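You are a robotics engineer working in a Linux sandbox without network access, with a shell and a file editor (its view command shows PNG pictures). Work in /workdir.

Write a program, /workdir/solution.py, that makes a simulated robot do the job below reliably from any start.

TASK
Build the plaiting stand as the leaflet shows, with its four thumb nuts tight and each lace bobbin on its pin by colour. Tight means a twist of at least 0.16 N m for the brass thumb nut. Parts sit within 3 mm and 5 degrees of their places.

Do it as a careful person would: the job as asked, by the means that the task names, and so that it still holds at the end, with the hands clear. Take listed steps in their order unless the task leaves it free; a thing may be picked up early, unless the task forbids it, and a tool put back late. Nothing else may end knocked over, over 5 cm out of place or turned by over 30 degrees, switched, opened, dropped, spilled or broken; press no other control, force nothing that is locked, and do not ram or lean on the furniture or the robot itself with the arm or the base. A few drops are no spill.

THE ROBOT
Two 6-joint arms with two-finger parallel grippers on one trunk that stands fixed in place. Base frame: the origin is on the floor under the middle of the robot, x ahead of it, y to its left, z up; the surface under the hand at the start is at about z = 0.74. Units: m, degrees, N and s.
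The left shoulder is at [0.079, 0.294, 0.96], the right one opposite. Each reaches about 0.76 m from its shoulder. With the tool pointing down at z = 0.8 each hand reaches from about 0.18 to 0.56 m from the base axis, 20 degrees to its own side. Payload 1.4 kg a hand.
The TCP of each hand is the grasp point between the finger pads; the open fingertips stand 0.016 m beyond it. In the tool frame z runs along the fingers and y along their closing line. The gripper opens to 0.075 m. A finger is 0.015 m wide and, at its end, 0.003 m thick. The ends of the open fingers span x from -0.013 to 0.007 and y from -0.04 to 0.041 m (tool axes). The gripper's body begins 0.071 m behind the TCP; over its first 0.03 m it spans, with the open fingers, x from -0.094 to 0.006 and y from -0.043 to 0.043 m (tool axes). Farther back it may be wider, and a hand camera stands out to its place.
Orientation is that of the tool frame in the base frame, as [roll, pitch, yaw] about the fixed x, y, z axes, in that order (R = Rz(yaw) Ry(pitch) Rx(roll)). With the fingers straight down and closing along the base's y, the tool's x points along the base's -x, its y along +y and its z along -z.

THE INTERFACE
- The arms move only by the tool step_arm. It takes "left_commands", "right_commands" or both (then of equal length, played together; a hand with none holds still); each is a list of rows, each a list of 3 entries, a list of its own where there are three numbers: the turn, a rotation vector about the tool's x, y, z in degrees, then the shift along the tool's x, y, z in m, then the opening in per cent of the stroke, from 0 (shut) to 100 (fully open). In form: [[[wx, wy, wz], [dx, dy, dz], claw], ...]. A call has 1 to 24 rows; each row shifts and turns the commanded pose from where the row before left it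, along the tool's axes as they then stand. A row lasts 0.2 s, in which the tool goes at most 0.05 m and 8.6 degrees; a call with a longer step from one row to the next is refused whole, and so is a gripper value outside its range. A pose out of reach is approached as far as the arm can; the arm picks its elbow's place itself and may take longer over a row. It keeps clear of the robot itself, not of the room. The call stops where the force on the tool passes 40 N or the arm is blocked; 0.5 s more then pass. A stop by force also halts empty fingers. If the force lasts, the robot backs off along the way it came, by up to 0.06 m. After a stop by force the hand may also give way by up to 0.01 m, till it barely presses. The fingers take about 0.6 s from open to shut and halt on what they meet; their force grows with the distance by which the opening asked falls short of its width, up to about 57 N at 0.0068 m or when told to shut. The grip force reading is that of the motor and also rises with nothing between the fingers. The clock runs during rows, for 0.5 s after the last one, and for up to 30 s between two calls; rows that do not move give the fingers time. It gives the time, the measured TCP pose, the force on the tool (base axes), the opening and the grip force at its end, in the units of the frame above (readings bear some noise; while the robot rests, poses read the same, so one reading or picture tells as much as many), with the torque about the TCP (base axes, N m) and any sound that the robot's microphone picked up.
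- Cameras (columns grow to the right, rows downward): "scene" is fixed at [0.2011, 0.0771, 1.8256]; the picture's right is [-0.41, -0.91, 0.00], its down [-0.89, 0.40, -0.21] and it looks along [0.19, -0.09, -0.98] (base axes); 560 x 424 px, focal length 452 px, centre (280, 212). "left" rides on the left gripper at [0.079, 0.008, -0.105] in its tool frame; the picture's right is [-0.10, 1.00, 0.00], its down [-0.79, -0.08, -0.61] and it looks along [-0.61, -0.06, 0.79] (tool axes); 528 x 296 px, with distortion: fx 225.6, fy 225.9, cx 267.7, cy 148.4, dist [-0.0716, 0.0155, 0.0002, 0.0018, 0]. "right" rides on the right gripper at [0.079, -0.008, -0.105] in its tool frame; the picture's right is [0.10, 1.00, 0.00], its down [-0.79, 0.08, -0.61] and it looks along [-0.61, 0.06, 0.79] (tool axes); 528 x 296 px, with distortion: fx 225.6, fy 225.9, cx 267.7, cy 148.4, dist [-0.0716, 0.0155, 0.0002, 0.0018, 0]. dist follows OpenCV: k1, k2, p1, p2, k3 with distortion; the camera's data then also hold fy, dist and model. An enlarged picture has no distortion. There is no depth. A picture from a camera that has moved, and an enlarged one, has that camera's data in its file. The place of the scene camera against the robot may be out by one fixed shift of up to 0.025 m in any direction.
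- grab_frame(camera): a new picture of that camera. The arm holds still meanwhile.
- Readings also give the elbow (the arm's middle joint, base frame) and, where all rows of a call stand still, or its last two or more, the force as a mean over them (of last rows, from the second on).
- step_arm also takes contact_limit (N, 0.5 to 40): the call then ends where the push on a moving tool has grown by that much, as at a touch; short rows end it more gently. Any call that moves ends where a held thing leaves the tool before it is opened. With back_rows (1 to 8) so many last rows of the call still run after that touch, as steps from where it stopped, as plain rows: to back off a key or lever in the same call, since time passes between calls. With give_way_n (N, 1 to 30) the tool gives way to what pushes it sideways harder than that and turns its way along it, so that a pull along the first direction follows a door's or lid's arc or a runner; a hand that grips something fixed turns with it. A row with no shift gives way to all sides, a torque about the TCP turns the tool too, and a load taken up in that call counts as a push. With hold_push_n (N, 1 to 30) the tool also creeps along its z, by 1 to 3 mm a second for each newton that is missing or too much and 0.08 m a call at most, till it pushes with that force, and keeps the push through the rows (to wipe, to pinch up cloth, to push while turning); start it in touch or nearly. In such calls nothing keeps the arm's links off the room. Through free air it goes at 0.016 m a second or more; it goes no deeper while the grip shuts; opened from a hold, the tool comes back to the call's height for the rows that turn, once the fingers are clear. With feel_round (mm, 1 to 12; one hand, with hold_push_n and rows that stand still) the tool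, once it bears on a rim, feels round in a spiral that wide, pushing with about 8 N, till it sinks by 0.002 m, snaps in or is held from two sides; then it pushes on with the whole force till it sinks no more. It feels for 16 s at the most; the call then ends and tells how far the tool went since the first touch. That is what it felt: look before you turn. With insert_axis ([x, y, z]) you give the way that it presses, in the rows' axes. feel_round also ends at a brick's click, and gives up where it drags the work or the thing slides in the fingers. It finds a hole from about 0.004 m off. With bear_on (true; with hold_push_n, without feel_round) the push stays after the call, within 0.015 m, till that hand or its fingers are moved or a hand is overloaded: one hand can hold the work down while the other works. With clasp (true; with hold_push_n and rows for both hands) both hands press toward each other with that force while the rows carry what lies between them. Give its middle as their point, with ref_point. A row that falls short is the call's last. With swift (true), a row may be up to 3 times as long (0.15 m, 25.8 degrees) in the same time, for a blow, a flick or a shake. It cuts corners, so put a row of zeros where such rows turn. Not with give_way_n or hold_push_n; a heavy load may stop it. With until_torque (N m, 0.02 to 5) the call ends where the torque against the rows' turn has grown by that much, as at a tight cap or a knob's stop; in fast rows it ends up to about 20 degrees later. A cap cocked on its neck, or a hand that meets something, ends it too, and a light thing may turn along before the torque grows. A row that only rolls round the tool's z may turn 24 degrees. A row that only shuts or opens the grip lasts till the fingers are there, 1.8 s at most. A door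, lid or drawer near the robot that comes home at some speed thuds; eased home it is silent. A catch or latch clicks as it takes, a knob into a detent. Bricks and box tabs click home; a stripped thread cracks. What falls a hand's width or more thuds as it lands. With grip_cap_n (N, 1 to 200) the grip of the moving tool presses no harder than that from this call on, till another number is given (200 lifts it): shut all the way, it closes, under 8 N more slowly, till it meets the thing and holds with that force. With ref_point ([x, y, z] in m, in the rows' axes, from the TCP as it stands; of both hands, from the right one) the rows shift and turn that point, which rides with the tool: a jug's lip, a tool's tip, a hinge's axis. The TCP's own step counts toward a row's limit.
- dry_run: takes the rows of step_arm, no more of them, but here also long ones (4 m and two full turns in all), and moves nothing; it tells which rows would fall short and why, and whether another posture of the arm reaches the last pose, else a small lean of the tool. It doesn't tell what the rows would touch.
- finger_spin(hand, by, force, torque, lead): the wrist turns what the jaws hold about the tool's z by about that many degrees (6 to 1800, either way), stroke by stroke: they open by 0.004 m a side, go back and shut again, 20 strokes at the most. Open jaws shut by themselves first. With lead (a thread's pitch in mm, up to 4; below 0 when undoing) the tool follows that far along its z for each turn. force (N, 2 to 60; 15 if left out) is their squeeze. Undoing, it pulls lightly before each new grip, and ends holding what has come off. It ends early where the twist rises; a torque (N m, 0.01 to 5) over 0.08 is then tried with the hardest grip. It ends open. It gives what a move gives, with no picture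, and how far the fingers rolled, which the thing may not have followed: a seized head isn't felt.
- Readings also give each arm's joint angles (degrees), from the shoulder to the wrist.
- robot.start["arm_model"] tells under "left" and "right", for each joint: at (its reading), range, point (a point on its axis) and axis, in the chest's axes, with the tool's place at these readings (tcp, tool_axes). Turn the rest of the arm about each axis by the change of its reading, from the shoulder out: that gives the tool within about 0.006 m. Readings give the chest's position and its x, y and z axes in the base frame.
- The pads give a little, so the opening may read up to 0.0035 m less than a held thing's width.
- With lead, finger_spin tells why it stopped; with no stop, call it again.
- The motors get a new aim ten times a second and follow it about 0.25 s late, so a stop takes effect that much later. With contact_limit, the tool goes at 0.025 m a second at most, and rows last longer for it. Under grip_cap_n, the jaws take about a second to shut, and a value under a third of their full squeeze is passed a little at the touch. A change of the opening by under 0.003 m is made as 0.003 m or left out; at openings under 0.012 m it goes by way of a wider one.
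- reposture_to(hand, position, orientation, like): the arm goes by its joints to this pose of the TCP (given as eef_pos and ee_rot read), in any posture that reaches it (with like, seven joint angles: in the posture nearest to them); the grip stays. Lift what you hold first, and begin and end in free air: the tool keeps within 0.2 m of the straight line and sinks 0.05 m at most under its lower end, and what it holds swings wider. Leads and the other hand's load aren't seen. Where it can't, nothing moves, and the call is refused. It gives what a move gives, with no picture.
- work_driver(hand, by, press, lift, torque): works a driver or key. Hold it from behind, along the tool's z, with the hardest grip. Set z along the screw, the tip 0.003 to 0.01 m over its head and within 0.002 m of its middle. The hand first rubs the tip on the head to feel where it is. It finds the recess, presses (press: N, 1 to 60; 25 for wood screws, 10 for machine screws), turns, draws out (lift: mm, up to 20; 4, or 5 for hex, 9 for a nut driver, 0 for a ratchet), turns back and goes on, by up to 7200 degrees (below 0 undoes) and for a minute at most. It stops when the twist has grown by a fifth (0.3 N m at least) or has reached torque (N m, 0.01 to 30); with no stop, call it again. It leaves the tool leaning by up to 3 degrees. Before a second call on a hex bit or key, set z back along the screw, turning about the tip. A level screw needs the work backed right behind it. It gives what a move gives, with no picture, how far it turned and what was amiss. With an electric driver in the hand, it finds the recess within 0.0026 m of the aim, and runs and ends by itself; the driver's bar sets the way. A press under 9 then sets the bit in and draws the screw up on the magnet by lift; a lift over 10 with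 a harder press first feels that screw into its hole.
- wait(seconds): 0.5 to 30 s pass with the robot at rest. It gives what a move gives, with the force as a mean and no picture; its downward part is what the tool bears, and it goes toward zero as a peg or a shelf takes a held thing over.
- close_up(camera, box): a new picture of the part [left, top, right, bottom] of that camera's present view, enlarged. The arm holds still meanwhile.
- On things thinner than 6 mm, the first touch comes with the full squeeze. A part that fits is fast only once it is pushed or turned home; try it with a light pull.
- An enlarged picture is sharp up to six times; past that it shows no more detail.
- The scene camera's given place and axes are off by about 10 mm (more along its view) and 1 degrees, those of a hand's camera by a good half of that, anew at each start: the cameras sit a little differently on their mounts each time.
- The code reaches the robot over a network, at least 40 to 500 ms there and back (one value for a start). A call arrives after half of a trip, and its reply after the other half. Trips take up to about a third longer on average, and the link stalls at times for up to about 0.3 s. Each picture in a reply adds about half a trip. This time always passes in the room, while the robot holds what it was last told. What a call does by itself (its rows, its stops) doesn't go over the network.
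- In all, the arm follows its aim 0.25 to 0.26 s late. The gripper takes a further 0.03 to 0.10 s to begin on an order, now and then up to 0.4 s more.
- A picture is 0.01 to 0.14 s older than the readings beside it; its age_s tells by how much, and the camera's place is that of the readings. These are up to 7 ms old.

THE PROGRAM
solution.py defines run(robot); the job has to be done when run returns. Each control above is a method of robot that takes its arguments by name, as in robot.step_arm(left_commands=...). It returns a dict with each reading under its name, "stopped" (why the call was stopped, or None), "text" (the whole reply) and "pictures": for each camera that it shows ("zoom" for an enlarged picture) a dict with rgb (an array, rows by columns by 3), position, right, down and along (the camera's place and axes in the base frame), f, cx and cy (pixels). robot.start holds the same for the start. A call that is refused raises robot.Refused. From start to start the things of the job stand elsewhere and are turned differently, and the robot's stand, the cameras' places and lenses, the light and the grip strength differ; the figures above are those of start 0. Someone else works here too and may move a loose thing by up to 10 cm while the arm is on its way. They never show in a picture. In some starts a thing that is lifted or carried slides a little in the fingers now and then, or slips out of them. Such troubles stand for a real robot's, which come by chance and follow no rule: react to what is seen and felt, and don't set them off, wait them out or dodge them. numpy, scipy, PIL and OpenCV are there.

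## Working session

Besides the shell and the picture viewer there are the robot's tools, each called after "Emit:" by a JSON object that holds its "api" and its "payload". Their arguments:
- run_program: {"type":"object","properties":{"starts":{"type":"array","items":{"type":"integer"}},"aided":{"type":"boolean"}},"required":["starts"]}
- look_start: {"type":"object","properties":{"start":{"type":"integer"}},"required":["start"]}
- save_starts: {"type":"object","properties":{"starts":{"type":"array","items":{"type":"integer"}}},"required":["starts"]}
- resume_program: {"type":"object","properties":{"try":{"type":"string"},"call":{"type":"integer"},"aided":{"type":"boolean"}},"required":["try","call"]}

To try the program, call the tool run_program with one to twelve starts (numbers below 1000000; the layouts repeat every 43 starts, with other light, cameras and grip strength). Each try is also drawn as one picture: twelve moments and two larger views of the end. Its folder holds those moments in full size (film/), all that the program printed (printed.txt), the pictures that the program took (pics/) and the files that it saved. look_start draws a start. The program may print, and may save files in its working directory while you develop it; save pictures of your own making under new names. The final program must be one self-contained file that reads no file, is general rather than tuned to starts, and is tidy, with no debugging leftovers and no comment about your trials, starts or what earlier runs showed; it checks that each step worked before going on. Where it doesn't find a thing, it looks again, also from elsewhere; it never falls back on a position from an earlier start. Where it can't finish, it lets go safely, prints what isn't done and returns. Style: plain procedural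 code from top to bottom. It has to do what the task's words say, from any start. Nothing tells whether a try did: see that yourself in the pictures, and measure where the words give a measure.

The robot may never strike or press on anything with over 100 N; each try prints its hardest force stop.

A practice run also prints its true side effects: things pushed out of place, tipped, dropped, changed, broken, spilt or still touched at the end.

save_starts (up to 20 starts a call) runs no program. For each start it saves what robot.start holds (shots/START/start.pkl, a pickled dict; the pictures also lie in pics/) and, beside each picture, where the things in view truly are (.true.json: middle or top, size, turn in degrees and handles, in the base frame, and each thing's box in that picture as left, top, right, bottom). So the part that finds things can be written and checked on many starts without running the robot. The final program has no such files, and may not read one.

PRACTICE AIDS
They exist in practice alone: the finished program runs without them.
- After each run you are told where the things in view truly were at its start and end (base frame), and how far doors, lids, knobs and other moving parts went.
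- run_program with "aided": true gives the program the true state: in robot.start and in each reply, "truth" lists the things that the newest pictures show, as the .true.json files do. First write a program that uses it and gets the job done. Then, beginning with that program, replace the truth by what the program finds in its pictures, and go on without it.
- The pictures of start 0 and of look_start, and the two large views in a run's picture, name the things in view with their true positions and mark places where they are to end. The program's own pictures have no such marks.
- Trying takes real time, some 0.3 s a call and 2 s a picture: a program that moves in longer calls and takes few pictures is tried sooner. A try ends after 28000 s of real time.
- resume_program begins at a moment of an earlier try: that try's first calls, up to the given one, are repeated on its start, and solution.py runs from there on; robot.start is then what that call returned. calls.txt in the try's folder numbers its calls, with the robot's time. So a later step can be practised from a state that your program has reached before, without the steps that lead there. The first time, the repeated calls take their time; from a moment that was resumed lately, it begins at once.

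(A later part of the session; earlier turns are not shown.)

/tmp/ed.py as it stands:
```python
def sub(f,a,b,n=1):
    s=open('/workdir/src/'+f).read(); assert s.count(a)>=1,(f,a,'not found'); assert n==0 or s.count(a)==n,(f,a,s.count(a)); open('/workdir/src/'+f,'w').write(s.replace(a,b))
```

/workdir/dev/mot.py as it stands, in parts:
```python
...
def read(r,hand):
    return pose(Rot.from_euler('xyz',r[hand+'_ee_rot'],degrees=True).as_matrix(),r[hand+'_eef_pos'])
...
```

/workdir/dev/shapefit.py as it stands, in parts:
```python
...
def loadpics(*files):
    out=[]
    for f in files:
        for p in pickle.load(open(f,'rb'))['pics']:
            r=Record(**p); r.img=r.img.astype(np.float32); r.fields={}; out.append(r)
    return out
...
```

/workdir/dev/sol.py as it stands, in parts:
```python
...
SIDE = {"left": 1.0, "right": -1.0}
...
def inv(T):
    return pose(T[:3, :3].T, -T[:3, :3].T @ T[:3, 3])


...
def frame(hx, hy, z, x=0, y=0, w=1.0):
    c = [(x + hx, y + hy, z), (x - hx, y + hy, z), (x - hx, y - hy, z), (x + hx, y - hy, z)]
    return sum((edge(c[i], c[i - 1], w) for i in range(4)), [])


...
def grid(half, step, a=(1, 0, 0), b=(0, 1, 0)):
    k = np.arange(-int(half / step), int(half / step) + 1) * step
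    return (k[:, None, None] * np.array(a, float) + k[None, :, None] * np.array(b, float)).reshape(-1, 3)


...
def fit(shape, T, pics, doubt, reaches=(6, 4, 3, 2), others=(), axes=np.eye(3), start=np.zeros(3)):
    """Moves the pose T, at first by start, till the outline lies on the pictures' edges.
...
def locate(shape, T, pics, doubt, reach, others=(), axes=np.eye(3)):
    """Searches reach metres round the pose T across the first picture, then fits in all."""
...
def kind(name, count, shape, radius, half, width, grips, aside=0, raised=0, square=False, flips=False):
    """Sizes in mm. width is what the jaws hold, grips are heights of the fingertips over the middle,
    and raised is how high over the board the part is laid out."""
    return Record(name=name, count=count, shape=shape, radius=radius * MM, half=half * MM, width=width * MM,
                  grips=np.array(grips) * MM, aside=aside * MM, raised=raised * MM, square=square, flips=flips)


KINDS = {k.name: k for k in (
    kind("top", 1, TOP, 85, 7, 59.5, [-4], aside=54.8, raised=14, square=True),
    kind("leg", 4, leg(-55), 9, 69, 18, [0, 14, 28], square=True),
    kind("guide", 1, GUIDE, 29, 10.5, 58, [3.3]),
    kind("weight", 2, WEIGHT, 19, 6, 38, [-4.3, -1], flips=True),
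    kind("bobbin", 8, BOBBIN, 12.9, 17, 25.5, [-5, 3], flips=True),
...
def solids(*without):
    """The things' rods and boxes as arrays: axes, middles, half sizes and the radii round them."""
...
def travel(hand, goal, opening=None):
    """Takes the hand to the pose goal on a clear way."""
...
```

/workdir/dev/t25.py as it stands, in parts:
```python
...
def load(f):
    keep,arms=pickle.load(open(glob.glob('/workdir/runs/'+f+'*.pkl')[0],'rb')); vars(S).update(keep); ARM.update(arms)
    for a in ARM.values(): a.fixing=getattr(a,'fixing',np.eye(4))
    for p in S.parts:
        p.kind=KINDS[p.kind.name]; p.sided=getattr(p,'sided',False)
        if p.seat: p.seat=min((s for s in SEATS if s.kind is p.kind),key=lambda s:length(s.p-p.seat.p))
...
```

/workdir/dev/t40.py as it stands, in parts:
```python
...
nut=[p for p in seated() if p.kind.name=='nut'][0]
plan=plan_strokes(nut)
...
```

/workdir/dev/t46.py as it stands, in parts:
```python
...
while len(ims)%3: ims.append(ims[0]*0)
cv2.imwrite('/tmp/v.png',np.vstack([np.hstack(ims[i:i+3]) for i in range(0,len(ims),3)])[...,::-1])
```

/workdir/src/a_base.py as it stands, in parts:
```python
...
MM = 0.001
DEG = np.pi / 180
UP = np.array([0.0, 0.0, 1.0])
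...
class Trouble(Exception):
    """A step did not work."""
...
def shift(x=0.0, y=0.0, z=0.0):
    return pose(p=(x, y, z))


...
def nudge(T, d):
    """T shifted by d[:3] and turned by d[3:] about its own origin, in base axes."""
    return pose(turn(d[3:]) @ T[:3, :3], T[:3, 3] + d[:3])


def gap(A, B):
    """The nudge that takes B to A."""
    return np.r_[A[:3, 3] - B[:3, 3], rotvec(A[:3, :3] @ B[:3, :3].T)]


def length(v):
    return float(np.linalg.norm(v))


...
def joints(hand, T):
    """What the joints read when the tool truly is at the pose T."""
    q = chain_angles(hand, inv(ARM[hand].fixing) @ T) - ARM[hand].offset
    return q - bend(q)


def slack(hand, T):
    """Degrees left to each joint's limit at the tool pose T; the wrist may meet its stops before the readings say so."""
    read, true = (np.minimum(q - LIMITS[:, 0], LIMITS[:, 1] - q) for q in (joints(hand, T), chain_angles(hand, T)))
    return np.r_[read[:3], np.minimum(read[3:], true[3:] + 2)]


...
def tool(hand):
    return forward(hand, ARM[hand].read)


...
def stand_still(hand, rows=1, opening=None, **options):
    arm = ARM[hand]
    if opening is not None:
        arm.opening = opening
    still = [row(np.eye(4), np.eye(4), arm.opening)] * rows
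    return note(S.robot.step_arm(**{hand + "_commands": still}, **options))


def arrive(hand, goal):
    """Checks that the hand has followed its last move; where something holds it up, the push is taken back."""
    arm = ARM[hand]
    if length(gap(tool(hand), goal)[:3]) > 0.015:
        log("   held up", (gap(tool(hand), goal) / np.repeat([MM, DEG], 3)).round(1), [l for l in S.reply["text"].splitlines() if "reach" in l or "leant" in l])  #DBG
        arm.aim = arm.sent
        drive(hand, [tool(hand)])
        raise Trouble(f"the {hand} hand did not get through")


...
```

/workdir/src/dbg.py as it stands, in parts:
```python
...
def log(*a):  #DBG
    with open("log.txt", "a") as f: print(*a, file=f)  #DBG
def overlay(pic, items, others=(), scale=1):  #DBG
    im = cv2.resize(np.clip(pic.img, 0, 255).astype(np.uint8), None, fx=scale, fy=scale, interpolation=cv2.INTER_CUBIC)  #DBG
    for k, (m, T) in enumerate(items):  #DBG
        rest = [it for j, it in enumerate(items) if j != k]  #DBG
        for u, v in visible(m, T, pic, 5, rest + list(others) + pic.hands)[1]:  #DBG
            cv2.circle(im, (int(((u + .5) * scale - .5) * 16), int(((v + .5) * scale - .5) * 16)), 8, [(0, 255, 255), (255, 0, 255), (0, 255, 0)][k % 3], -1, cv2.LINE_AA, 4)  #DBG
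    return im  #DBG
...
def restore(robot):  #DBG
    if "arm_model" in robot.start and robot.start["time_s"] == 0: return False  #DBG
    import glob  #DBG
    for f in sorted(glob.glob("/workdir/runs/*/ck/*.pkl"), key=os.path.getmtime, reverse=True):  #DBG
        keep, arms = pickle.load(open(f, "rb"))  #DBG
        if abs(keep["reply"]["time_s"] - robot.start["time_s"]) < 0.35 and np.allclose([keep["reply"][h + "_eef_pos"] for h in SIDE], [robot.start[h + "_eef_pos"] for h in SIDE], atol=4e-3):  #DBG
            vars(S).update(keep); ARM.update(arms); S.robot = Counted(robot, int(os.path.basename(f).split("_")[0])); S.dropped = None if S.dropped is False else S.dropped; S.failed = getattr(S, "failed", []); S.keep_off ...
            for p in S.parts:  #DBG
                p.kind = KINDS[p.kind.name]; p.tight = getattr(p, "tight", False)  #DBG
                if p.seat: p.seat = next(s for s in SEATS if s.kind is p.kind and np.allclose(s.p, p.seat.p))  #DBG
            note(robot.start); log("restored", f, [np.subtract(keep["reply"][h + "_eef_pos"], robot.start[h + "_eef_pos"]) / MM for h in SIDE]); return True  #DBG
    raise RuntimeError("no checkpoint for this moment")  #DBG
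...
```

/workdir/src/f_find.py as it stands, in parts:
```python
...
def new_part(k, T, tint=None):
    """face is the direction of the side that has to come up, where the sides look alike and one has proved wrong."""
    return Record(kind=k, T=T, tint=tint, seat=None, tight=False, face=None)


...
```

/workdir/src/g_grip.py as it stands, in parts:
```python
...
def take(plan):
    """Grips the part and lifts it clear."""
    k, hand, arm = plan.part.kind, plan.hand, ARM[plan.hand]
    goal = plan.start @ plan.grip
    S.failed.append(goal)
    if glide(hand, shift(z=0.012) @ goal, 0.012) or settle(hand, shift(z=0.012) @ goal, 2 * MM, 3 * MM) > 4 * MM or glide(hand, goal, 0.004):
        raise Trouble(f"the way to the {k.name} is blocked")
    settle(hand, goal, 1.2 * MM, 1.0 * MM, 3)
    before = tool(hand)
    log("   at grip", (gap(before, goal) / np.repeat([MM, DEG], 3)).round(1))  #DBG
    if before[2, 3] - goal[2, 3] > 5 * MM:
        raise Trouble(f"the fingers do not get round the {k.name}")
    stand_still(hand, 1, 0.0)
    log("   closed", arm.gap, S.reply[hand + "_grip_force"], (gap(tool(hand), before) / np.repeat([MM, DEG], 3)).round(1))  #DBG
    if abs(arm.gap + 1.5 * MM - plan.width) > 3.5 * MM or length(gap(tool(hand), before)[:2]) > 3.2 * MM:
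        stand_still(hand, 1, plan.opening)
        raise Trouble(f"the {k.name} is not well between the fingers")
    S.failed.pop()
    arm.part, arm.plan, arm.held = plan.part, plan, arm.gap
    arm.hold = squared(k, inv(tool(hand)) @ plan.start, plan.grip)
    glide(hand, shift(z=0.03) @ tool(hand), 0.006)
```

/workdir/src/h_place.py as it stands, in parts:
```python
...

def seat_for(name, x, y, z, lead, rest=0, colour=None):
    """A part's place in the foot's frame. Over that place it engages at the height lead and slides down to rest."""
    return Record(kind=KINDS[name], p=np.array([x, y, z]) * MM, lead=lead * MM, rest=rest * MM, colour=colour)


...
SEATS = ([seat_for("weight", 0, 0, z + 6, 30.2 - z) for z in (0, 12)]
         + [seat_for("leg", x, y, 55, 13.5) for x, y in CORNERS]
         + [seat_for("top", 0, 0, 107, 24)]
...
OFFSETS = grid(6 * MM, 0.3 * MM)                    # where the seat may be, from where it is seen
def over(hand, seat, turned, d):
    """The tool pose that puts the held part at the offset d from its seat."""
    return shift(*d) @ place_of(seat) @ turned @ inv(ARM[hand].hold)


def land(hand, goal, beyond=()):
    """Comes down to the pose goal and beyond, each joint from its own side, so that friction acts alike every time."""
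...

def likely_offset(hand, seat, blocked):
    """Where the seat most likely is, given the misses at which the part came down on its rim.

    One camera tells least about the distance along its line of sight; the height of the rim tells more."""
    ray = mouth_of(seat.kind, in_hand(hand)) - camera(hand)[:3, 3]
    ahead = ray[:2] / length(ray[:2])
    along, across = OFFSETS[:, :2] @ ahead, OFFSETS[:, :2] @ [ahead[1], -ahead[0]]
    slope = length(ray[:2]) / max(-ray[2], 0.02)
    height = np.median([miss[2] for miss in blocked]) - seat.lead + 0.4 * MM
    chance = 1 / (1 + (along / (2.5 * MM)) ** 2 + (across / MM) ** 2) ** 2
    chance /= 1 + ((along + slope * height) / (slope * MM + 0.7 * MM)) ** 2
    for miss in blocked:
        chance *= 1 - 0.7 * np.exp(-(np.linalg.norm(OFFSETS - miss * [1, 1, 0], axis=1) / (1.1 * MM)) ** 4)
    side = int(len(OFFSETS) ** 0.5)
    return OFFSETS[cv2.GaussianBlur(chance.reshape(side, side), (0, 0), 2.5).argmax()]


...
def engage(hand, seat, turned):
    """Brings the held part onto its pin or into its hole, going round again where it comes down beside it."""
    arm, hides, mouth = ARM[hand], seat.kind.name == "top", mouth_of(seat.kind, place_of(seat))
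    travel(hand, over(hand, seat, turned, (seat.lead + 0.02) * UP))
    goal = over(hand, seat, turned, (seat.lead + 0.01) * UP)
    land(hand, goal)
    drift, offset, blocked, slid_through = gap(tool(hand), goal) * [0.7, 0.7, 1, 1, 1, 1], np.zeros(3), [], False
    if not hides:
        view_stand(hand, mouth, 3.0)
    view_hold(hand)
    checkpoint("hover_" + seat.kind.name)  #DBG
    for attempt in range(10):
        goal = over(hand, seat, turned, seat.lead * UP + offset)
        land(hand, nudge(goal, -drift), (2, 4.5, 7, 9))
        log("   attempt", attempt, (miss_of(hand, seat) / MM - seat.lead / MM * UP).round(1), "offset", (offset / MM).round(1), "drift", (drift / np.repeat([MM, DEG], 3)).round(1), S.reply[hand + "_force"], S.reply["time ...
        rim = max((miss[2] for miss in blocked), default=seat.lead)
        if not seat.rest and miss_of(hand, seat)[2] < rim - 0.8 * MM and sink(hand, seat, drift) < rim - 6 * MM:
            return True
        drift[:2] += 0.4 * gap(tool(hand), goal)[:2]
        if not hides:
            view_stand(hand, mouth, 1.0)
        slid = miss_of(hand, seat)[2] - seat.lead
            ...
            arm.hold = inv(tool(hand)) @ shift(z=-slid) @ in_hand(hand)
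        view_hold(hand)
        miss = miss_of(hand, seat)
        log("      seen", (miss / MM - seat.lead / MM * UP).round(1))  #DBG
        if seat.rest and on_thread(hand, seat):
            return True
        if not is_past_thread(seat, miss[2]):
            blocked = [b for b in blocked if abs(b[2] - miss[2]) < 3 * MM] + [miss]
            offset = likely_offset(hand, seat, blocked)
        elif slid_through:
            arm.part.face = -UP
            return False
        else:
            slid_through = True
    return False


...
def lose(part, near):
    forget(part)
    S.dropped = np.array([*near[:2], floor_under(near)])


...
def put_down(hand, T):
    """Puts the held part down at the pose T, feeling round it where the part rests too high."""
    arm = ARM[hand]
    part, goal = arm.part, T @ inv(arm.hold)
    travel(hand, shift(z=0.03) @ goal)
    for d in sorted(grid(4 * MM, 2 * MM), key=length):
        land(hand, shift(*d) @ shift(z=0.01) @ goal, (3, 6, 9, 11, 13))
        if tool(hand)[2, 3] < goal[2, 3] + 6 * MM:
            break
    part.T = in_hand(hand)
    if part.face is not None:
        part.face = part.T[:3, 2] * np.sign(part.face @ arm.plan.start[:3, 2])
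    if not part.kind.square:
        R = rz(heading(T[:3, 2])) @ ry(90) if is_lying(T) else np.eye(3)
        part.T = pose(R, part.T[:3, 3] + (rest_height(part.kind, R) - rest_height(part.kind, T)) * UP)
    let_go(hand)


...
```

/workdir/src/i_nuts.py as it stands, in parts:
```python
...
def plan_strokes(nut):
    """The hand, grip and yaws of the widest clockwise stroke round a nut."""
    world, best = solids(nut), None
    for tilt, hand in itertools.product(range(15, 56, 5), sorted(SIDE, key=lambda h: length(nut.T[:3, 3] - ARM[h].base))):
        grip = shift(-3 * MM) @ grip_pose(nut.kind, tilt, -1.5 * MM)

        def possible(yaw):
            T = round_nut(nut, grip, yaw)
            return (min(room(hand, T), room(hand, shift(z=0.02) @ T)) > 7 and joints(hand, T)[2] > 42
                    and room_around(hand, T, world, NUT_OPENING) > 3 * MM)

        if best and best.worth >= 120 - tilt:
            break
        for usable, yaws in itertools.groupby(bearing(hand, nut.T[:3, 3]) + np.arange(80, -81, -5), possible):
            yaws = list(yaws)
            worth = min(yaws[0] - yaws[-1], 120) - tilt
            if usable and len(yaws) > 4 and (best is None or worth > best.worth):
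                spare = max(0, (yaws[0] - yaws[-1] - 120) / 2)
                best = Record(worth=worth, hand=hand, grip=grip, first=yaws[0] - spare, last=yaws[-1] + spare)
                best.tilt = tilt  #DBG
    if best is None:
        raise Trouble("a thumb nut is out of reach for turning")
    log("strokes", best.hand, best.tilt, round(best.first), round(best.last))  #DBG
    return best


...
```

```bash
cd /workdir/src; cat b_vision.py; cat /tmp/ed.py; cat /workdir/dev/t40.py /workdir/dev/t25.py
```

```text
# ---------------------------------------------------------------- shapes
# A shape is a list of pieces (form, weight, numbers). Pieces with a weight are looked for as edges
# in pictures; rods, boxes and hulls are solid, and hide what lies behind them.

def ring(r, z, x=0, y=0, w=1.0):
    return [("ring", w, x * MM, y * MM, z * MM, r * MM)]


def rod(r, z0, z1, x=0, y=0, w=1.0):
    return [("rod", w, x * MM, y * MM, z0 * MM, z1 * MM, r * MM)]


def edge(a, b, w=1.0):
    return [("edge", w, np.array(a) * MM, np.array(b) * MM)]


def frame(hx, hy, z, x=0, y=0, w=1.0):
    c = [(x + hx, y + hy, z), (x - hx, y + hy, z), (x - hx, y - hy, z), (x + hx, y - hy, z)]
    return sum((edge(c[i], c[i - 1], w) for i in range(4)), [])


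def box(hx, hy, z0, z1, x=0, y=0):
    return [("box", 0, x * MM, y * MM, z0 * MM, z1 * MM, hx * MM, hy * MM)]


def hull(points):
    return [("hull", 0, np.unique(ConvexHull(np.array(points) * MM).equations.round(6), axis=0))]


def shifted(shape, p):
    moves = {"edge": (p, p), "ring": (*p, 0), "rod": (*p, p[2], 0), "box": (*p, p[2], 0, 0)}
    return [(form, w, *(v + d for v, d in zip(a, moves[form]))) for form, w, *a in shape]


def outline(shape, eye, step):
    """Points along the shape's edges as seen from eye, with their directions and weights."""
    P, D, W = [], [], []
    for form, w, *a in shape:
        if not w:
            continue
        if form == "ring":
            x, y, z, r = a
            n = max(8, int(2 * np.pi * r / step))
            t = (np.arange(n) + 0.5) * 2 * np.pi / n
            P.append(np.column_stack([x + r * np.cos(t), y + r * np.sin(t), np.full(n, z)]))
            D.append(np.column_stack([-np.sin(t), np.cos(t), 0 * t]))
        elif form == "edge":
            span = a[1] - a[0]
            n = max(1, int(length(span) / step))
            P.append(a[0] + np.outer(np.arange(1, n + 1) / (n + 1), span))
            D.append(np.tile(span / length(span), (n, 1)))
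        else:
            x, y, z0, z1, r = a
            v = eye - [x, y, z0]
            n = max(1, int((z1 - z0) * length(v[:2]) / length(v) / step))
            t = np.arctan2(v[1], v[0]) + np.repeat([-1, 1], n) * np.arccos(r / max(r, length(v[:2])))
            z = np.tile(z0 + (z1 - z0) * np.arange(1, n + 1) / (n + 1), 2)
            P.append(np.column_stack([x + r * np.cos(t), y + r * np.sin(t), z]))
            D.append(np.tile(UP, (2 * n, 1)))
        W.append(np.full(len(P[-1]), w))
    return np.vstack(P), np.vstack(D), np.concatenate(W)


def hidden(shape, eye, P, grow):
    """Which of the points P the shape's solids, grown a little, hide from eye."""
    out = np.zeros(len(P), bool)
    d = eye - P + 1e-9
    for form, _, *a in shape:
        if form == "hull":
            rate = d @ a[0][:, :3].T
            t = (grow - a[0][:, 3] - P @ a[0][:, :3].T) / rate
            lo, hi = np.where(rate < 0, t, 0).max(1), np.where(rate > 0, t, 1).min(1)
        elif form in ("rod", "box"):
            q = P - [a[0], a[1], 0]
            ends = [((a[2] - grow - q[:, 2]) / d[:, 2], (a[3] + grow - q[:, 2]) / d[:, 2])]
            if form == "box":
                ends += [((-a[4 + k] - grow - q[:, k]) / d[:, k], (a[4 + k] + grow - q[:, k]) / d[:, k]) for k in (0, 1)]
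            else:
                flat = (d[:, :2] ** 2).sum(1)
                mid = -(q[:, :2] * d[:, :2]).sum(1) / flat
                half = np.sqrt(np.maximum(mid ** 2 - ((q[:, :2] ** 2).sum(1) - (a[4] + grow) ** 2) / flat, 0))
                ends.append((mid - half, mid + half))
            lo, hi = np.min(ends, 1).max(0), np.max(ends, 1).min(0)
        else:
            continue
        out |= np.minimum(hi, 1) > np.maximum(lo, 0)
    return out


# ---------------------------------------------------------------- pictures and edge fitting

def stated_pose(picture):
    u, _, v = np.linalg.svd(np.column_stack([picture["right"], picture["down"], picture["along"]]))
    return pose(u @ v, picture["position"])


def snap(hand, target, width):
    """An enlarged picture that shows about width metres round the point target."""
    arm = ARM[hand]
    p = act(inv(camera(hand)), target)
    xy = p[:2] / max(p[2], 0.02)
    lens = arm.lens
    r2 = min(xy @ xy, 2.0)
    middle = xy * (1 + lens["dist"][0] * r2 + lens["dist"][1] * r2 * r2) * lens["f"] + [lens["cx"], lens["cy"]]
    size = np.array(lens["rgb"].shape[1::-1], float)
    half = size / 2 * np.clip(width / max(p[2], 0.02) * lens["f"] / size[0], 1 / 6, 1)
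    middle = np.clip(middle, half, size - half)
    corners = np.round(np.r_[middle - half, middle + half]).astype(int).tolist()
    got = S.robot.close_up(camera=hand, box=corners)["pictures"]["zoom"]
    hands = [(gripper(round(ARM[h].gap, 3)), tool(h)) for h in ARM]
    return Record(img=got["rgb"].astype(np.float32), f=got["f"], c=np.array([got["cx"], got["cy"]]) - 0.5,
                  hand=hand, read=arm.read.copy(), eye=camera(hand), hands=hands, fields={})


def pixels(pic, P):
    Q = act(inv(pic.eye), P)
    return Q[..., :2] / np.maximum(Q[..., 2:], 1e-3) * pic.f + pic.c


def inside(pic, uv, rim=3):
    return ((uv > rim) & (uv < np.array(pic.img.shape[1::-1]) - 1 - rim)).all(-1)


def sample(img, uv):
    flat = np.asarray(uv, np.float32).reshape(-1, 2)
    padded = np.vstack([flat, np.zeros((-len(flat) % 256, 2), np.float32)])
    out = cv2.remap(img, padded.reshape(-1, 256, 2), None, cv2.INTER_LINEAR, borderMode=cv2.BORDER_REPLICATE)
    return out.reshape(len(padded), -1)[:len(flat)].reshape(*uv.shape[:-1], -1)


def unhidden(pic, X, others):
    ok = np.ones(len(X), bool)
    for shape, T in others:
        back = inv(T)
        ok[ok] = ~hidden(shape, act(back, pic.eye[:3, 3]), act(back, X[ok]), 0.7 * MM)
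    return ok


def share_shown(shape, T, pic, others):
    """How much of the shape's outline lies in the picture and is not hidden."""
    return len(visible(shape, T, pic, 4, list(others) + pic.hands)[0]) / (len(visible(shape, T, pic, 4, [], -999)[0]) + 1)


def visible(shape, T, pic, spacing, others, rim=3):
    """The shape's edge points that the picture shows: places, pixels, normals and weights."""
    eye = act(inv(T), pic.eye[:3, 3])
    P, D, W = outline(shape, eye, spacing * length(eye) / pic.f)
    X = act(T, P)
    uv = pixels(pic, X)
    ok = inside(pic, uv, rim)
    ok[ok] = ~hidden(shape, eye, P[ok], -0.15 * MM)
    ok[ok] = unhidden(pic, X[ok], others)
    t = pixels(pic, X[ok] + 1e-4 * D[ok] @ T[:3, :3].T) - uv[ok]
    n = np.column_stack([-t[:, 1], t[:, 0]]) / (np.linalg.norm(t, axis=1)[:, None] + 1e-9)
    return X[ok], uv[ok], n, W[ok]


def edge_field(pic, blur):
    """Local edge direction as a doubled angle, of about unit size on clear edges."""
    if blur not in pic.fields:
        g = cv2.GaussianBlur(pic.img, (0, 0), 0.8)
        gx, gy = cv2.Sobel(g, -1, 1, 0) / 8, cv2.Sobel(g, -1, 0, 1) / 8
        xx, yy, xy = (gx * gx).sum(2), (gy * gy).sum(2), (gx * gy).sum(2)
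        F = np.dstack([xx - yy, 2 * xy]) / (xx + yy + (1.5 + 0.03 * g.mean(2)) ** 2)[..., None]
        F = cv2.GaussianBlur(F, (0, 0), blur) * np.sqrt(1 + 0.4 * blur ** 2)
        F /= np.maximum(1, np.linalg.norm(F, axis=2))[..., None]
        F[[0, -1]] = F[:, [0, -1]] = 0
        pic.fields[blur] = F.astype(np.float32)
    return pic.fields[blur]


def grid(half, step, a=(1, 0, 0), b=(0, 1, 0)):
    k = np.arange(-int(half / step), int(half / step) + 1) * step
    return (k[:, None, None] * np.array(a, float) + k[None, :, None] * np.array(b, float)).reshape(-1, 3)


def scan(shape, T, pic, shifts, blur, others=(), spacing=6):
    """How well the outline lies on the picture's edges, for each shift of the pose T."""
    X, _, n, W = visible(shape, T, pic, spacing, others, -20)
    if len(X) < 8:
        return np.zeros(len(shifts))
    want = np.column_stack([n[:, 0] ** 2 - n[:, 1] ** 2, 2 * n[:, 0] * n[:, 1]]) * (W / W.sum())[:, None]
    Q = act(inv(pic.eye), X).astype(np.float32)[None] + (shifts @ pic.eye[:3, :3]).astype(np.float32)[:, None]
    got = sample(edge_field(pic, blur), Q[..., :2] / Q[..., 2:] * np.float32(pic.f) + pic.c.astype(np.float32))
    return got.reshape(len(shifts), -1) @ want.ravel().astype(np.float32)


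def find_edges(pic, uv, n, reach):
    """For each point: how far along its normal the best edge lies, and how clear that is."""
    k = np.arange(-int(reach) - 3, int(reach) + 4)
    along = np.array([-1.5, 0, 1.5])[:, None] * np.column_stack([n[:, 1], -n[:, 0]])[:, None, None]
    P = sample(pic.img, uv[:, None, None] + k[:, None, None] * n[:, None, None] + along).mean(2)
    level = P.mean((1, 2), keepdims=True) + 1
    P = level / 1.6 * (P / level) ** 1.6    # nearer to linear light, in which blur does not shift an edge
    g = np.linalg.norm(2 * (P[:, 3:-1] - P[:, 1:-3]) + P[:, 4:] - P[:, :-4], axis=2) / 8
    k, a, b, c = k[3:-3], g[:, :-2], g[:, 1:-1], g[:, 2:]
    score = np.where((b >= a) & (b > c), np.sqrt(b) * np.exp(-(k / reach) ** 2), 0)
    i, j = np.arange(len(uv)), score.argmax(1)
    a, b, c = a[i, j], b[i, j], c[i, j]
    clear = b * b / (b * b + (1.5 + 0.02 * level.ravel()) ** 2)
    return k[j] + np.clip(0.5 * (a - c) / np.minimum(a - 2 * b + c, -1e-6), -0.5, 0.5), clear * (score[i, j] > 0)


def fit(shape, T, pics, doubt, reaches=(6, 4, 3, 2), others=(), axes=np.eye(3), start=np.zeros(3)):
    """Moves the pose T, at first by start, till the outline lies on the pictures' edges.

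    doubt is how far the pose may be off, in mm and degrees along and about the axes.
    Returns the pose and the share of the outline that was found."""
    prior, T, both = T, shift(*start) @ T, np.kron(np.eye(2), axes)
    trust = both @ np.diag((np.asarray(doubt) * np.repeat([MM, DEG], 3)) ** -2.0) @ both.T
    for reach in reaches:
        J, miss, weight, total = [], [], [], 0.0
        for pic in pics:
            X, uv, n, W = visible(shape, T, pic, 4, list(others) + pic.hands)
            if len(X):
                off, clear = find_edges(pic, uv, n, reach)
                Q = act(inv(pic.eye), X)
                g = np.column_stack([n, -(n * Q[:, :2]).sum(1) / Q[:, 2]]) * (pic.f / Q[:, 2:]) @ pic.eye[:3, :3].T
                J.append(np.hstack([g, np.cross(X - T[:3, 3], g)]))
                miss.append(off)
                weight.append(W * clear)
                total += W.sum()
        if total < 8:
            return T, 0.0
        J, miss, weight, d = np.vstack(J), np.concatenate(miss), np.concatenate(weight), np.zeros(6)
        pull = trust @ gap(prior, T)
        shared = max(0.3, 0.1 * MM * np.median(np.linalg.norm(J[:, :3], axis=1)))   # pixels of error common to all points
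        for scale in np.maximum(reach / np.array([1, 1.5, 2, 3, 3]), 1.0):
            w = weight / (1 + ((miss - J @ d) / scale) ** 2) ** 2 / ((1.5 * scale) ** 2 + shared ** 2 * weight.sum())
            d = np.linalg.solve(J.T @ (J * w[:, None]) + trust, J.T @ (w * miss) + pull)
        T = nudge(T, d)
    return T, float(weight @ np.exp(-0.5 * (miss - J @ d) ** 2) / total)


def peaks(scores, shifts, count, apart):
    """The best shifts that lie at least apart from each other."""
    scores, out = scores.copy(), []
    for _ in range(count):
        i = scores.argmax()
        if scores[i] <= 0:
            break
        out.append((float(scores[i]), shifts[i]))
        scores[np.linalg.norm(shifts - shifts[i], axis=1) < apart] = 0
    return out


def locate(shape, T, pics, doubt, reach, others=(), axes=np.eye(3)):
    """Searches reach metres round the pose T across the first picture, then fits in all."""
    pic = pics[0]
    ray = T[:3, 3] - pic.eye[:3, 3]
    pixel = length(ray) / pic.f
    a = np.cross(ray, pic.eye[:3, 1])
    a /= length(a)
    blur = 2.0 if reach < 50 * pixel else 3.0
    shifts = grid(reach, max(blur * pixel, reach / 30), a, np.cross(ray, a) / length(ray))
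    scores = scan(shape, T, pic, shifts, blur, list(others) + pic.hands)
    best = fit(shape, T, pics, doubt, (5, 4, 3, 2, 2), others, axes)
    for score, d in peaks(scores, shifts, 3, 6 * pixel):
        if score > 0.7 * scores.max():
            got = fit(shape, T, pics, doubt, (10, 7, 5, 3, 2, 2), others, axes, d)
            best = max(best, got, key=lambda g: g[1])
    return best


def colour(pic, X, others=()):
    """The median colour at those of the points X that the picture shows."""
    uv = pixels(pic, X)
    ok = inside(pic, uv) & unhidden(pic, X, list(others) + pic.hands)
    return np.median(sample(pic.img, uv[ok]), axis=0) + 1 if ok.sum() > 2 else None
def sub(f,a,b,n=1):
    s=open('/workdir/src/'+f).read(); assert s.count(a)>=1,(f,a,'not found'); assert n==0 or s.count(a)==n,(f,a,s.count(a)); open('/workdir/src/'+f,'w').write(s.replace(a,b))
from t25 import *
for c in ('627_','631_','636_','646_','650_','654_'):
    load('042_start21/ck/'+c)
    h='right'; a=ARM[h]
    print(c,'read',a.read,'reply',S.reply['right_joint angles'],'offset',a.offset)
    print('   true',chain_angles(h,tool(h)),'slack',slack(h,tool(h)),'aim',a.aim,'sent',a.sent,S.reply['right_force'],S.reply['right_moment'], tool(h)[:3,3])
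load('042_start21/ck/627_')
nut=[p for p in seated() if p.kind.name=='nut'][0]
plan=plan_strokes(nut)
for yaw in np.linspace(plan.first,plan.last,8):
    T=round_nut(nut,plan.grip,yaw); print(round(yaw),joints(plan.hand,T),chain_angles(plan.hand,T),room_around(plan.hand,T,solids(nut),NUT_OPENING))
print(nut.T[:3,3],S.foot[:3,3])
from shapefit import *
import glob,time,sol
sol.log=print
np.set_printoptions(precision=3,suppress=True,linewidth=220)
def load(f):
    keep,arms=pickle.load(open(glob.glob('/workdir/runs/'+f+'*.pkl')[0],'rb')); vars(S).update(keep); ARM.update(arms)
    for a in ARM.values(): a.fixing=getattr(a,'fixing',np.eye(4))
    for p in S.parts:
        p.kind=KINDS[p.kind.name]; p.sided=getattr(p,'sided',False)
        if p.seat: p.seat=min((s for s in SEATS if s.kind is p.kind),key=lambda s:length(s.p-p.seat.p))
if __name__=='__main__':
    load('036_start13/ck/620_'); seat=[s for s in SEATS if s.kind.name=='guide'][0]
    plan,_=choose(seat); h=plan.hand; goal=shift(z=.04)@plan.start@plan.grip; world=solids()
    print(plan.start[:3,3],tool(h)[:3,3],goal[:3,3],joints(h,goal),room_around(h,goal,world,STROKE))
    for z in np.arange(0,.3,.03):
        B=within_reach(h,shift(z=z)@goal); print(round(z,2),None if B is None else (B[:3,3],round(room_around(h,B,world,STROKE),4)))
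    load('036_start4/ck/572_'); p=loose('nut')[0]; print(p.T)
    for h in SIDE: print(h,length(p.T[:2,3]-ARM[h].base[:2]),bearing(h,p.T[:3,3]))
```

```bash
cd /workdir/src; cat > /tmp/e1.py <<'EOF'
import sys; sys.path.insert(0,'/tmp')
from ed import sub
sub('a_base.py','''the wrist may meet its stops before the readings say so."""''','''elbow and wrist may get there before the readings say so."""''')
sub('a_base.py','np.r_[read[:3], np.minimum(read[3:], true[3:] + 2)]','np.r_[read[:2], np.minimum(read[2:], true[2:] + 2)]')
sub('a_base.py','goal)[:3]) > 0.015:\n        log("   held up"','goal)[:3]) > 0.02:\n        log("   held up"')
sub('h_place.py','''def seat_for(name, x, y, z, lead, rest=0, colour=None):
    """A part's place in the foot's frame. Over that place it engages at the height lead and slides down to rest."""
    return Record(kind=KINDS[name], p=np.array([x, y, z]) * MM, lead=lead * MM, rest=rest * MM, colour=colour)
''','''def seat_for(name, x, y, z, lead, rest=0, beyond=0, colour=None):
    """A part's place in the foot's frame. Over that place it engages at the height lead and slides down to rest.

    beyond is how much farther from the hand's camera the seat lies than it seems."""
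    return Record(kind=KINDS[name], p=np.array([x, y, z]) * MM, lead=lead * MM, rest=rest * MM, beyond=beyond * MM, colour=colour)
''')
sub('h_place.py','seat_for("leg", x, y, 55, 13.5)','seat_for("leg", x, y, 55, 13.5, beyond=1.5)')
sub('h_place.py','''    along, across = OFFSETS[:, :2] @ ahead, OFFSETS[:, :2] @ [ahead[1], -ahead[0]]
    slope = length(ray[:2]) / max(-ray[2], 0.02)
    height = np.median([miss[2] for miss in blocked]) - seat.lead + 0.4 * MM
    chance = 1 / (1 + (along / (2.5 * MM)) ** 2 + (across / MM) ** 2) ** 2
    chance /= 1 + ((along + slope * height) / (slope * MM + 0.7 * MM)) ** 2
    for miss in blocked:
        chance *= 1 - 0.7 * np.exp(-(np.linalg.norm(OFFSETS - miss * [1, 1, 0], axis=1) / (1.1 * MM)) ** 4)
''','''    along, across = OFFSETS[:, :2] @ ahead - seat.beyond, OFFSETS[:, :2] @ [ahead[1], -ahead[0]]
    chance = 1 / (1 + (along / (3.5 * MM)) ** 2 + (across / (1.3 * MM)) ** 2) ** 2
    if blocked:
        slope = length(ray[:2]) / max(-ray[2], 0.02)
        height = np.median([miss[2] for miss in blocked]) - seat.lead + 0.4 * MM
        chance /= (1 + ((along + slope * height) / ((0.7 + 0.6 * slope) * MM)) ** 2) ** 2
    for miss in blocked:
        chance *= 1 - 0.85 * np.exp(-(np.linalg.norm(OFFSETS - miss * [1, 1, 0], axis=1) / MM) ** 4)
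''')
sub('h_place.py','''    drift, offset, blocked, slid_through = gap(tool(hand), goal) * [0.7, 0.7, 1, 1, 1, 1], np.zeros(3), [], False
''','''    drift, blocked, slid_through = drift_from(hand, goal), [], False
''')
sub('h_place.py','''    for attempt in range(10):
        goal = over(hand, seat, turned, seat.lead * UP + offset)
''','''    offset = likely_offset(hand, seat, blocked)
    for attempt in range(16 if seat.kind.square else 10):
        goal = over(hand, seat, turned, seat.lead * UP + offset)
''')
sub('h_place.py','''def likely_offset(hand''','''def drift_from(hand, goal):
    """By how much the next landing near the pose goal is going to miss its aim, after one there."""
    return gap(tool(hand), goal) * [0.7, 0.7, 1, 1, 1, 1]


def likely_offset(hand''')
sub('h_place.py','''    travel(hand, shift(z=0.03) @ goal)
    for d in sorted(grid(4 * MM, 2 * MM), key=length):
        land(hand, shift(*d) @ shift(z=0.01) @ goal, (3, 6, 9, 11, 13))
''','''    travel(hand, shift(z=0.03) @ goal)
    land(hand, shift(z=0.02) @ goal)
    drift = drift_from(hand, shift(z=0.02) @ goal)
    for d in sorted(grid(4 * MM, 2 * MM), key=length):
        land(hand, nudge(shift(*d) @ shift(z=0.01) @ goal, -drift), (3, 6, 9, 11, 13))
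        log("   put down", (d / MM).round(), (gap(tool(hand), goal) / np.repeat([MM, DEG], 3)).round(1), (drift / np.repeat([MM, DEG], 3)).round(1))  #DBG
''')
sub('g_grip.py','''        stand_still(hand, 1, plan.opening)
        raise Trouble(f"the {k.name} is not well between the fingers")''','''        if arm.gap < 2 * MM:
            lose(plan.part, plan.start[:3, 3])
        stand_still(hand, 1, plan.opening)
        raise Trouble(f"the {k.name} is not well between the fingers")''')
sub('f_find.py','seat=None, tight=False, face=None)','seat=None, tight=False, face=None, tries=0)')
sub('i_nuts.py','''    """The hand, grip and yaws of the widest clockwise stroke round a nut."""
    world, best = solids(nut), None
''','''    """The hand, grip and yaws of the widest clockwise stroke round a nut; after a failure it keeps nearer to the middle."""
    world, best, widest = solids(nut), None, (80, 60, 40)[nut.tries % 3]
    nut.tries += 1
''')
sub('i_nuts.py','> 7 and joints(hand, T)[2] > 42','> 7 and slack(hand, T)[2] > 18')
sub('i_nuts.py','np.arange(80, -81, -5)','np.arange(widest, -widest - 1, -5)')
sub('dbg.py','p.tight = getattr(p, "tight", False)','p.tight = getattr(p, "tight", False); p.tries = getattr(p, "tries", 0)')
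EOF
python3 /tmp/e1.py; sed -i "s/p.sided=getattr(p,'sided',False)/p.tries=getattr(p,'tries',0)/" /workdir/dev/t25.py; python3 build.py; cd /workdir/dev; python3 lint.py; python3 t40.py | tail -12; cat shapefit.py; ls /workdir/runs/042_start28/dbg | sed -n '425,450p'
```

```text
2110 lines
unused ['run']
654_ read [ 22.778  59.134  33.933  55.016  50.089 -48.598] reply [22.8, 59.2, 0.0, 33.7, 55.1, 50.1, -48.6] offset [-0.246  0.115  0.372  5.214 -0.522  3.334]
   true [ 21.769  70.312  13.761  70.566  49.627 -46.379] slack [150.222  58.867  -6.239  19.434  48.089  69.402] aim [ 22.675  59.236  33.474  54.755  50.238 -48.671] sent [ 22.675  59.236  33.474  54.722  50.238 -48.671] [2.7, 0.7, 5.2] [-0.07, -0.07, -0.01] [ 0.571 -0.006  0.924]
strokes right 50 80 -15
80 [ 22.411  50.698  53.13   38.019  49.538 -49.087] [ 21.392  59.105  38.534  50.793  48.976 -46.89 ] 0.004493889398872852
67 [ 24.265  42.367  69.45   20.96   58.84  -33.752] [ 23.146  48.03   60.529  30.662  58.086 -31.505] 0.004494063556194305
53 [ 26.745  37.747  78.398  11.048  70.056 -20.929] [ 25.505  42.642  71.138  19.684  69.135 -18.653] 0.004494568333029747
40 [29.676 35.493 82.687  6.298 82.398 -9.597] [28.307 40.042 76.217 14.297 81.342 -7.341] 0.004495376721024513
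26 [32.794 35.263 83.064  5.932 95.152  1.194] [31.306 39.652 76.976 13.49  94.009  3.372] 0.004496443085372448
12 [ 35.793  37.039  79.582   9.873 107.622  12.329] [ 34.213  41.408  73.554  17.126 106.465  14.359] 0.00449770875275135
-1 [ 38.394  41.08   71.685  18.706 119.104  24.722] [ 36.759  45.641  65.245  25.848 118.025  26.527] 0.004499102011322975
-15 [ 40.399  48.384  57.347  34.003 128.835  39.352] [ 38.749  53.824  49.052  41.724 127.948  40.87 ] 0.003666582051664591
[0.578 0.003 0.905] [ 0.544 -0.031  0.785]
import sys,pickle; sys.path.insert(0,'/workdir/dev')
from sol import *
def loadpics(*files):
    out=[]
    for f in files:
        for p in pickle.load(open(f,'rb'))['pics']:
            r=Record(**p); r.img=r.img.astype(np.float32); r.fields={}; out.append(r)
    return out
def shapefit(fn,par,fixed,pics,T,reaches=(8,6,4,3,3,2,2,2),reach0=0.012,pd=(2,2,2,0.25,0.25,0.25),sym=True):
    """per picture pose; shared params"""
    par=dict(par); names=[k for k in par if k not in fixed]
    Ts=[locate(fn(**par),T,[p],[10,10,10,.5,.5,.01 if sym else 5],reach0)[0] for p in pics]
    for reach in reaches:
        n=len(names); N=n+6*len(pics); H=np.zeros((N,N)); b=np.zeros(N); ssq=[]
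        mean=nudge(T,np.mean([gap(t,T) for t in Ts],0))
        for i,(pic,t) in enumerate(zip(pics,Ts)):
            eye=act(inv(t),pic.eye[:3,3]); step=3*length(eye)/pic.f
            sh=fn(**par); P,D,W=outline(sh,eye,step); X=act(t,P); uv=pixels(pic,X)
            ok=inside(pic,uv)&~hidden(sh,eye,P,-0.15*MM)&unhidden(pic,X,pic.hands)
            tt=pixels(pic,X+1e-4*D@t[:3,:3].T)-uv; nn=np.column_stack([-tt[:,1],tt[:,0]]); nn/=np.linalg.norm(nn,axis=1)[:,None]+1e-9
            J=np.zeros((len(P),N))
            for j,k in enumerate(names):
                P2=outline(fn(**{**par,k:par[k]+1e-5}),eye,step)[0]
                if len(P2)==len(P): J[:,j]=((pixels(pic,act(t,P2))-uv)*nn).sum(1)/1e-5
            for j in range(6):
                d=np.zeros(6); d[j]=1e-6; J[:,n+6*i+j]=((pixels(pic,act(nudge(t,d),P))-uv)*nn).sum(1)/1e-6*(MM if j<3 else DEG)
            off,clear=find_edges(pic,uv[ok],nn[ok],reach); J=J[ok]
            w=W[ok]*clear/(1+(off/max(reach/2,1))**2)**2/max(reach/2,1)**2
            H+=J.T@(J*w[:,None]); b+=J.T@(w*off); ssq.append(round(float((W[ok]*clear*np.exp(-.5*off**2)).sum()/W[ok].sum()),2))
            s=slice(n+6*i,n+6*i+6); tr=np.array(pd,float)**-2; H[s,s]+=np.diag(tr)
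            ref=pose(rz(heading(mean[:3,0])),mean[:3,3])
            b[s]+=tr*gap(ref,t)/np.repeat([MM,DEG],3)
        H[:n,:n]+=np.eye(n)*0.3
        d=np.linalg.solve(H,b)
        for j,k in enumerate(names): par[k]+=d[j]
        Ts=[nudge(t,d[n+6*i:n+6*i+6]*np.repeat([MM,DEG],3)) for i,t in enumerate(Ts)]
    print({k:round(v,2) for k,v in par.items()},ssq); print('mean',np.round(mean[:3,3],4),round(heading(mean[:3,0]),2),'spread mm',np.round(np.std([t[:3,3] for t in Ts],0)/MM,1))
    return par,Ts
def draw(out,shape,pics,Ts,cols=2,scale=1.5):
    ims=[overlay(p,[(shape,t)],scale=scale) for p,t in zip(pics,Ts)]
    while len(ims)%cols: ims.append(0*ims[0])
    cv2.imwrite(out,np.vstack([np.hstack(ims[i:i+cols]) for i in range(0,len(ims),cols)])[...,::-1])

def jointfit(fn,par,fixed,data,reaches=(5,4,3,3,2,2,2),pd=(6,6,6,.7,.7,.1)):
    par=dict(par); names=[k for k in par if k not in fixed]; n=len(names)
    T0=[D['items'][0][1] for D,_ in data]; pics=[p for _,p in data]
    Ts=[locate(fn(**par),T,[p],pd,0.003)[0] for T,p in zip(T0,pics)]
    for reach in reaches:
        N=n+6*len(pics); H=np.zeros((N,N)); b=np.zeros(N); ssq=[]
        for i,(pic,t) in enumerate(zip(pics,Ts)):
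            eye=act(inv(t),pic.eye[:3,3]); step=3*length(eye)/pic.f
            sh=fn(**par); P,D,W=outline(sh,eye,step); X=act(t,P); uv=pixels(pic,X)
            ok=inside(pic,uv)&~hidden(sh,eye,P,-0.15*MM)&unhidden(pic,X,pic.hands)
            tt=pixels(pic,X+1e-4*D@t[:3,:3].T)-uv; nn=np.column_stack([-tt[:,1],tt[:,0]]); nn/=np.linalg.norm(nn,axis=1)[:,None]+1e-9
            J=np.zeros((len(P),N))
            for j,k in enumerate(names):
                P2=outline(fn(**{**par,k:par[k]+1e-5}),eye,step)[0]
                if len(P2)==len(P): J[:,j]=((pixels(pic,act(t,P2))-uv)*nn).sum(1)/1e-5
            for j in range(6):
                d=np.zeros(6); d[j]=1e-6; J[:,n+6*i+j]=((pixels(pic,act(nudge(t,d),P))-uv)*nn).sum(1)/1e-6*(MM if j<3 else DEG)
            off,clear=find_edges(pic,uv[ok],nn[ok],reach); J=J[ok]
            w=W[ok]*clear/(1+(off/max(reach/2,1))**2)**2/max(reach/2,1)**2/8
            H+=J.T@(J*w[:,None]); b+=J.T@(w*off); ssq.append(round(float((W[ok]*clear*np.exp(-.5*off**2)).sum()/W[ok].sum()),2))
            s=slice(n+6*i,n+6*i+6); tr=np.array(pd,float)**-2; H[s,s]+=np.diag(tr); b[s]+=tr*gap(T0[i],t)/np.repeat([MM,DEG],3)
        H[:n,:n]+=np.eye(n)*0.3; d=np.linalg.solve(H,b)
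        for j,k in enumerate(names): par[k]+=d[j]
        Ts=[nudge(t,d[n+6*i:n+6*i+6]*np.repeat([MM,DEG],3)) for i,t in enumerate(Ts)]
    print({k:round(float(v),2) for k,v in par.items()}); print(ssq,round(np.mean(ssq),3))
    print('depth',[round(float(gap(X,T)[:3]@(T[:3,3]-p.eye[:3,3])/length(T[:3,3]-p.eye[:3,3])/MM),1) for X,T,p in zip(Ts,T0,pics)])
    print('pitch',[round(float((gap(X,T)[3:]@rz(heading(T[:3,3]-p.eye[:3,3])))[1]/DEG),1) for X,T,p in zip(Ts,T0,pics)])
    return par,Ts
213_stand.jpg
213_stand.pkl
214_placed.jpg
214_placed.pkl
215_inspect_guide.jpg
215_inspect_guide.pkl
216_stand.jpg
216_stand.pkl
217_hold.jpg
217_hold.pkl
218_stand.jpg
218_stand.pkl
219_hold.jpg
219_hold.pkl
220_stand.jpg
220_stand.pkl
221_hold.jpg
221_hold.pkl
222_stand.jpg
222_stand.pkl
223_hold.jpg
223_hold.pkl
224_stand.jpg
224_stand.pkl
225_hold.jpg
225_hold.pkl
```

```bash
cd /workdir/dev; cat > t47.py <<'EOF'
from t25 import *
import sys
run='042_start28'
for n in (217,219,221,223,231,241):
    f=glob.glob(f'/workdir/runs/{run}/dbg/{n}_hold.pkl')[0]
    D=pickle.load(open(f,'rb')); pic=loadpics(f)[0]; shape,held=D['items'][0]; cover=D['others']
    hT=[t for (s,t),h in zip(pic.hands,SIDE) if h==pic.hand][0]; ax=hT[:3,:3]
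    t=time.time()
    out=[]
    for reach,doubt in ((0.007,[1.2,.5,1.2,.5,.8,.5]),(0.014,[3,0.7,3,1.5,3,3]),(0.014,[5,1,5,2,5,3])):
        X,s=locate(shape,held,[pic],doubt,reach,cover,ax); out.append((round(s,2),(gap(inv(hT)@X,inv(hT)@held)/np.repeat([MM,DEG],3)).round(1)))
    fits=[fit(shape,hT@shift(*d)@inv(hT)@held,[pic],[2,0.7,2,1.5,3,3],(10,7,5,4,3,2,2),cover,ax) for d in grid(8*MM,4*MM,(1,0,0),(0,0,1))]
    X,s=max(fits,key=lambda f:f[1]); out.append((round(s,2),(gap(inv(hT)@X,inv(hT)@held)/np.repeat([MM,DEG],3)).round(1)))
    print(n,out,round(time.time()-t,2))
    if n==219: cv2.imwrite('/tmp/v.png',np.hstack([overlay(pic,[(shape,held)],cover,1.5),overlay(pic,[(shape,X)],cover,1.5)])[...,::-1])
EOF
python3 t47.py
```

```text
217 [(0.3, array([ 0.1,  0. ,  0.2,  0. ,  0. , -0. ])), (0.58, array([-4.7,  0. ,  0.1,  0.6,  2.4, -1.2])), (0.84, array([-6.6,  0.2,  2.7,  1.1,  1.6, -1.2])), (0.84, array([-7.4,  0.2,  3.8,  0.8,  1.2, -1.6]))] 2.43
219 [(0.35, array([-0.2, -0.1, -0. ,  0. ,  0. , -0. ])), (0.6, array([-2.5, -0. ,  1.4,  0.7,  2.4, -1.4])), (0.84, array([-4.4,  0.3,  4.1,  1.1,  1.6, -1.2])), (0.85, array([-4.6,  0.3,  4.4,  0.9,  1.5, -1.7]))] 2.41
221 [(0.32, array([ 0. ,  0. ,  0.1,  0. ,  0.1, -0. ])), (0.57, array([-4.9,  0.1, -0.2,  0.6,  2.4, -1.2])), (0.84, array([-6.8,  0.2,  2.5,  1.1,  1.6, -1.2])), (0.84, array([-7.6,  0.1,  3.6,  0.9,  1.2, -1.7]))] 2.46
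223 [(0.31, array([-0. , -0. ,  0.1,  0. ,  0.1, -0. ])), (0.59, array([-5. ,  0. , -0.2,  0.6,  2.3, -1.2])), (0.84, array([-6.8,  0.2,  2.4,  1.1,  1.5, -1.2])), (0.84, array([-7.6,  0.2,  3.5,  0.8,  1. , -1.6]))] 2.44
231 [(0.31, array([ 0. , -0.1,  0.1, -0. ,  0.1,  0. ])), (0.6, array([-5.2,  0. , -0.2,  0.6,  1.8, -1.2])), (0.84, array([-6.9,  0.3,  2.1,  1.1,  1.1, -1.2])), (0.83, array([-7.7,  0.2,  3.3,  0.9,  0.6, -1.7]))] 2.39
241 [(0.3, array([-0.1, -0. ,  0.1,  0. , -0. , -0. ])), (0.51, array([-5.6,  0.2, -0.2,  0.7,  1.5, -1.4])), (0.77, array([-7. ,  0.4,  1.9,  1.1,  0.7, -1.2])), (0.76, array([-7. ,  0.4,  1.9,  0.9,  0.7, -1.7]))] 2.31
```

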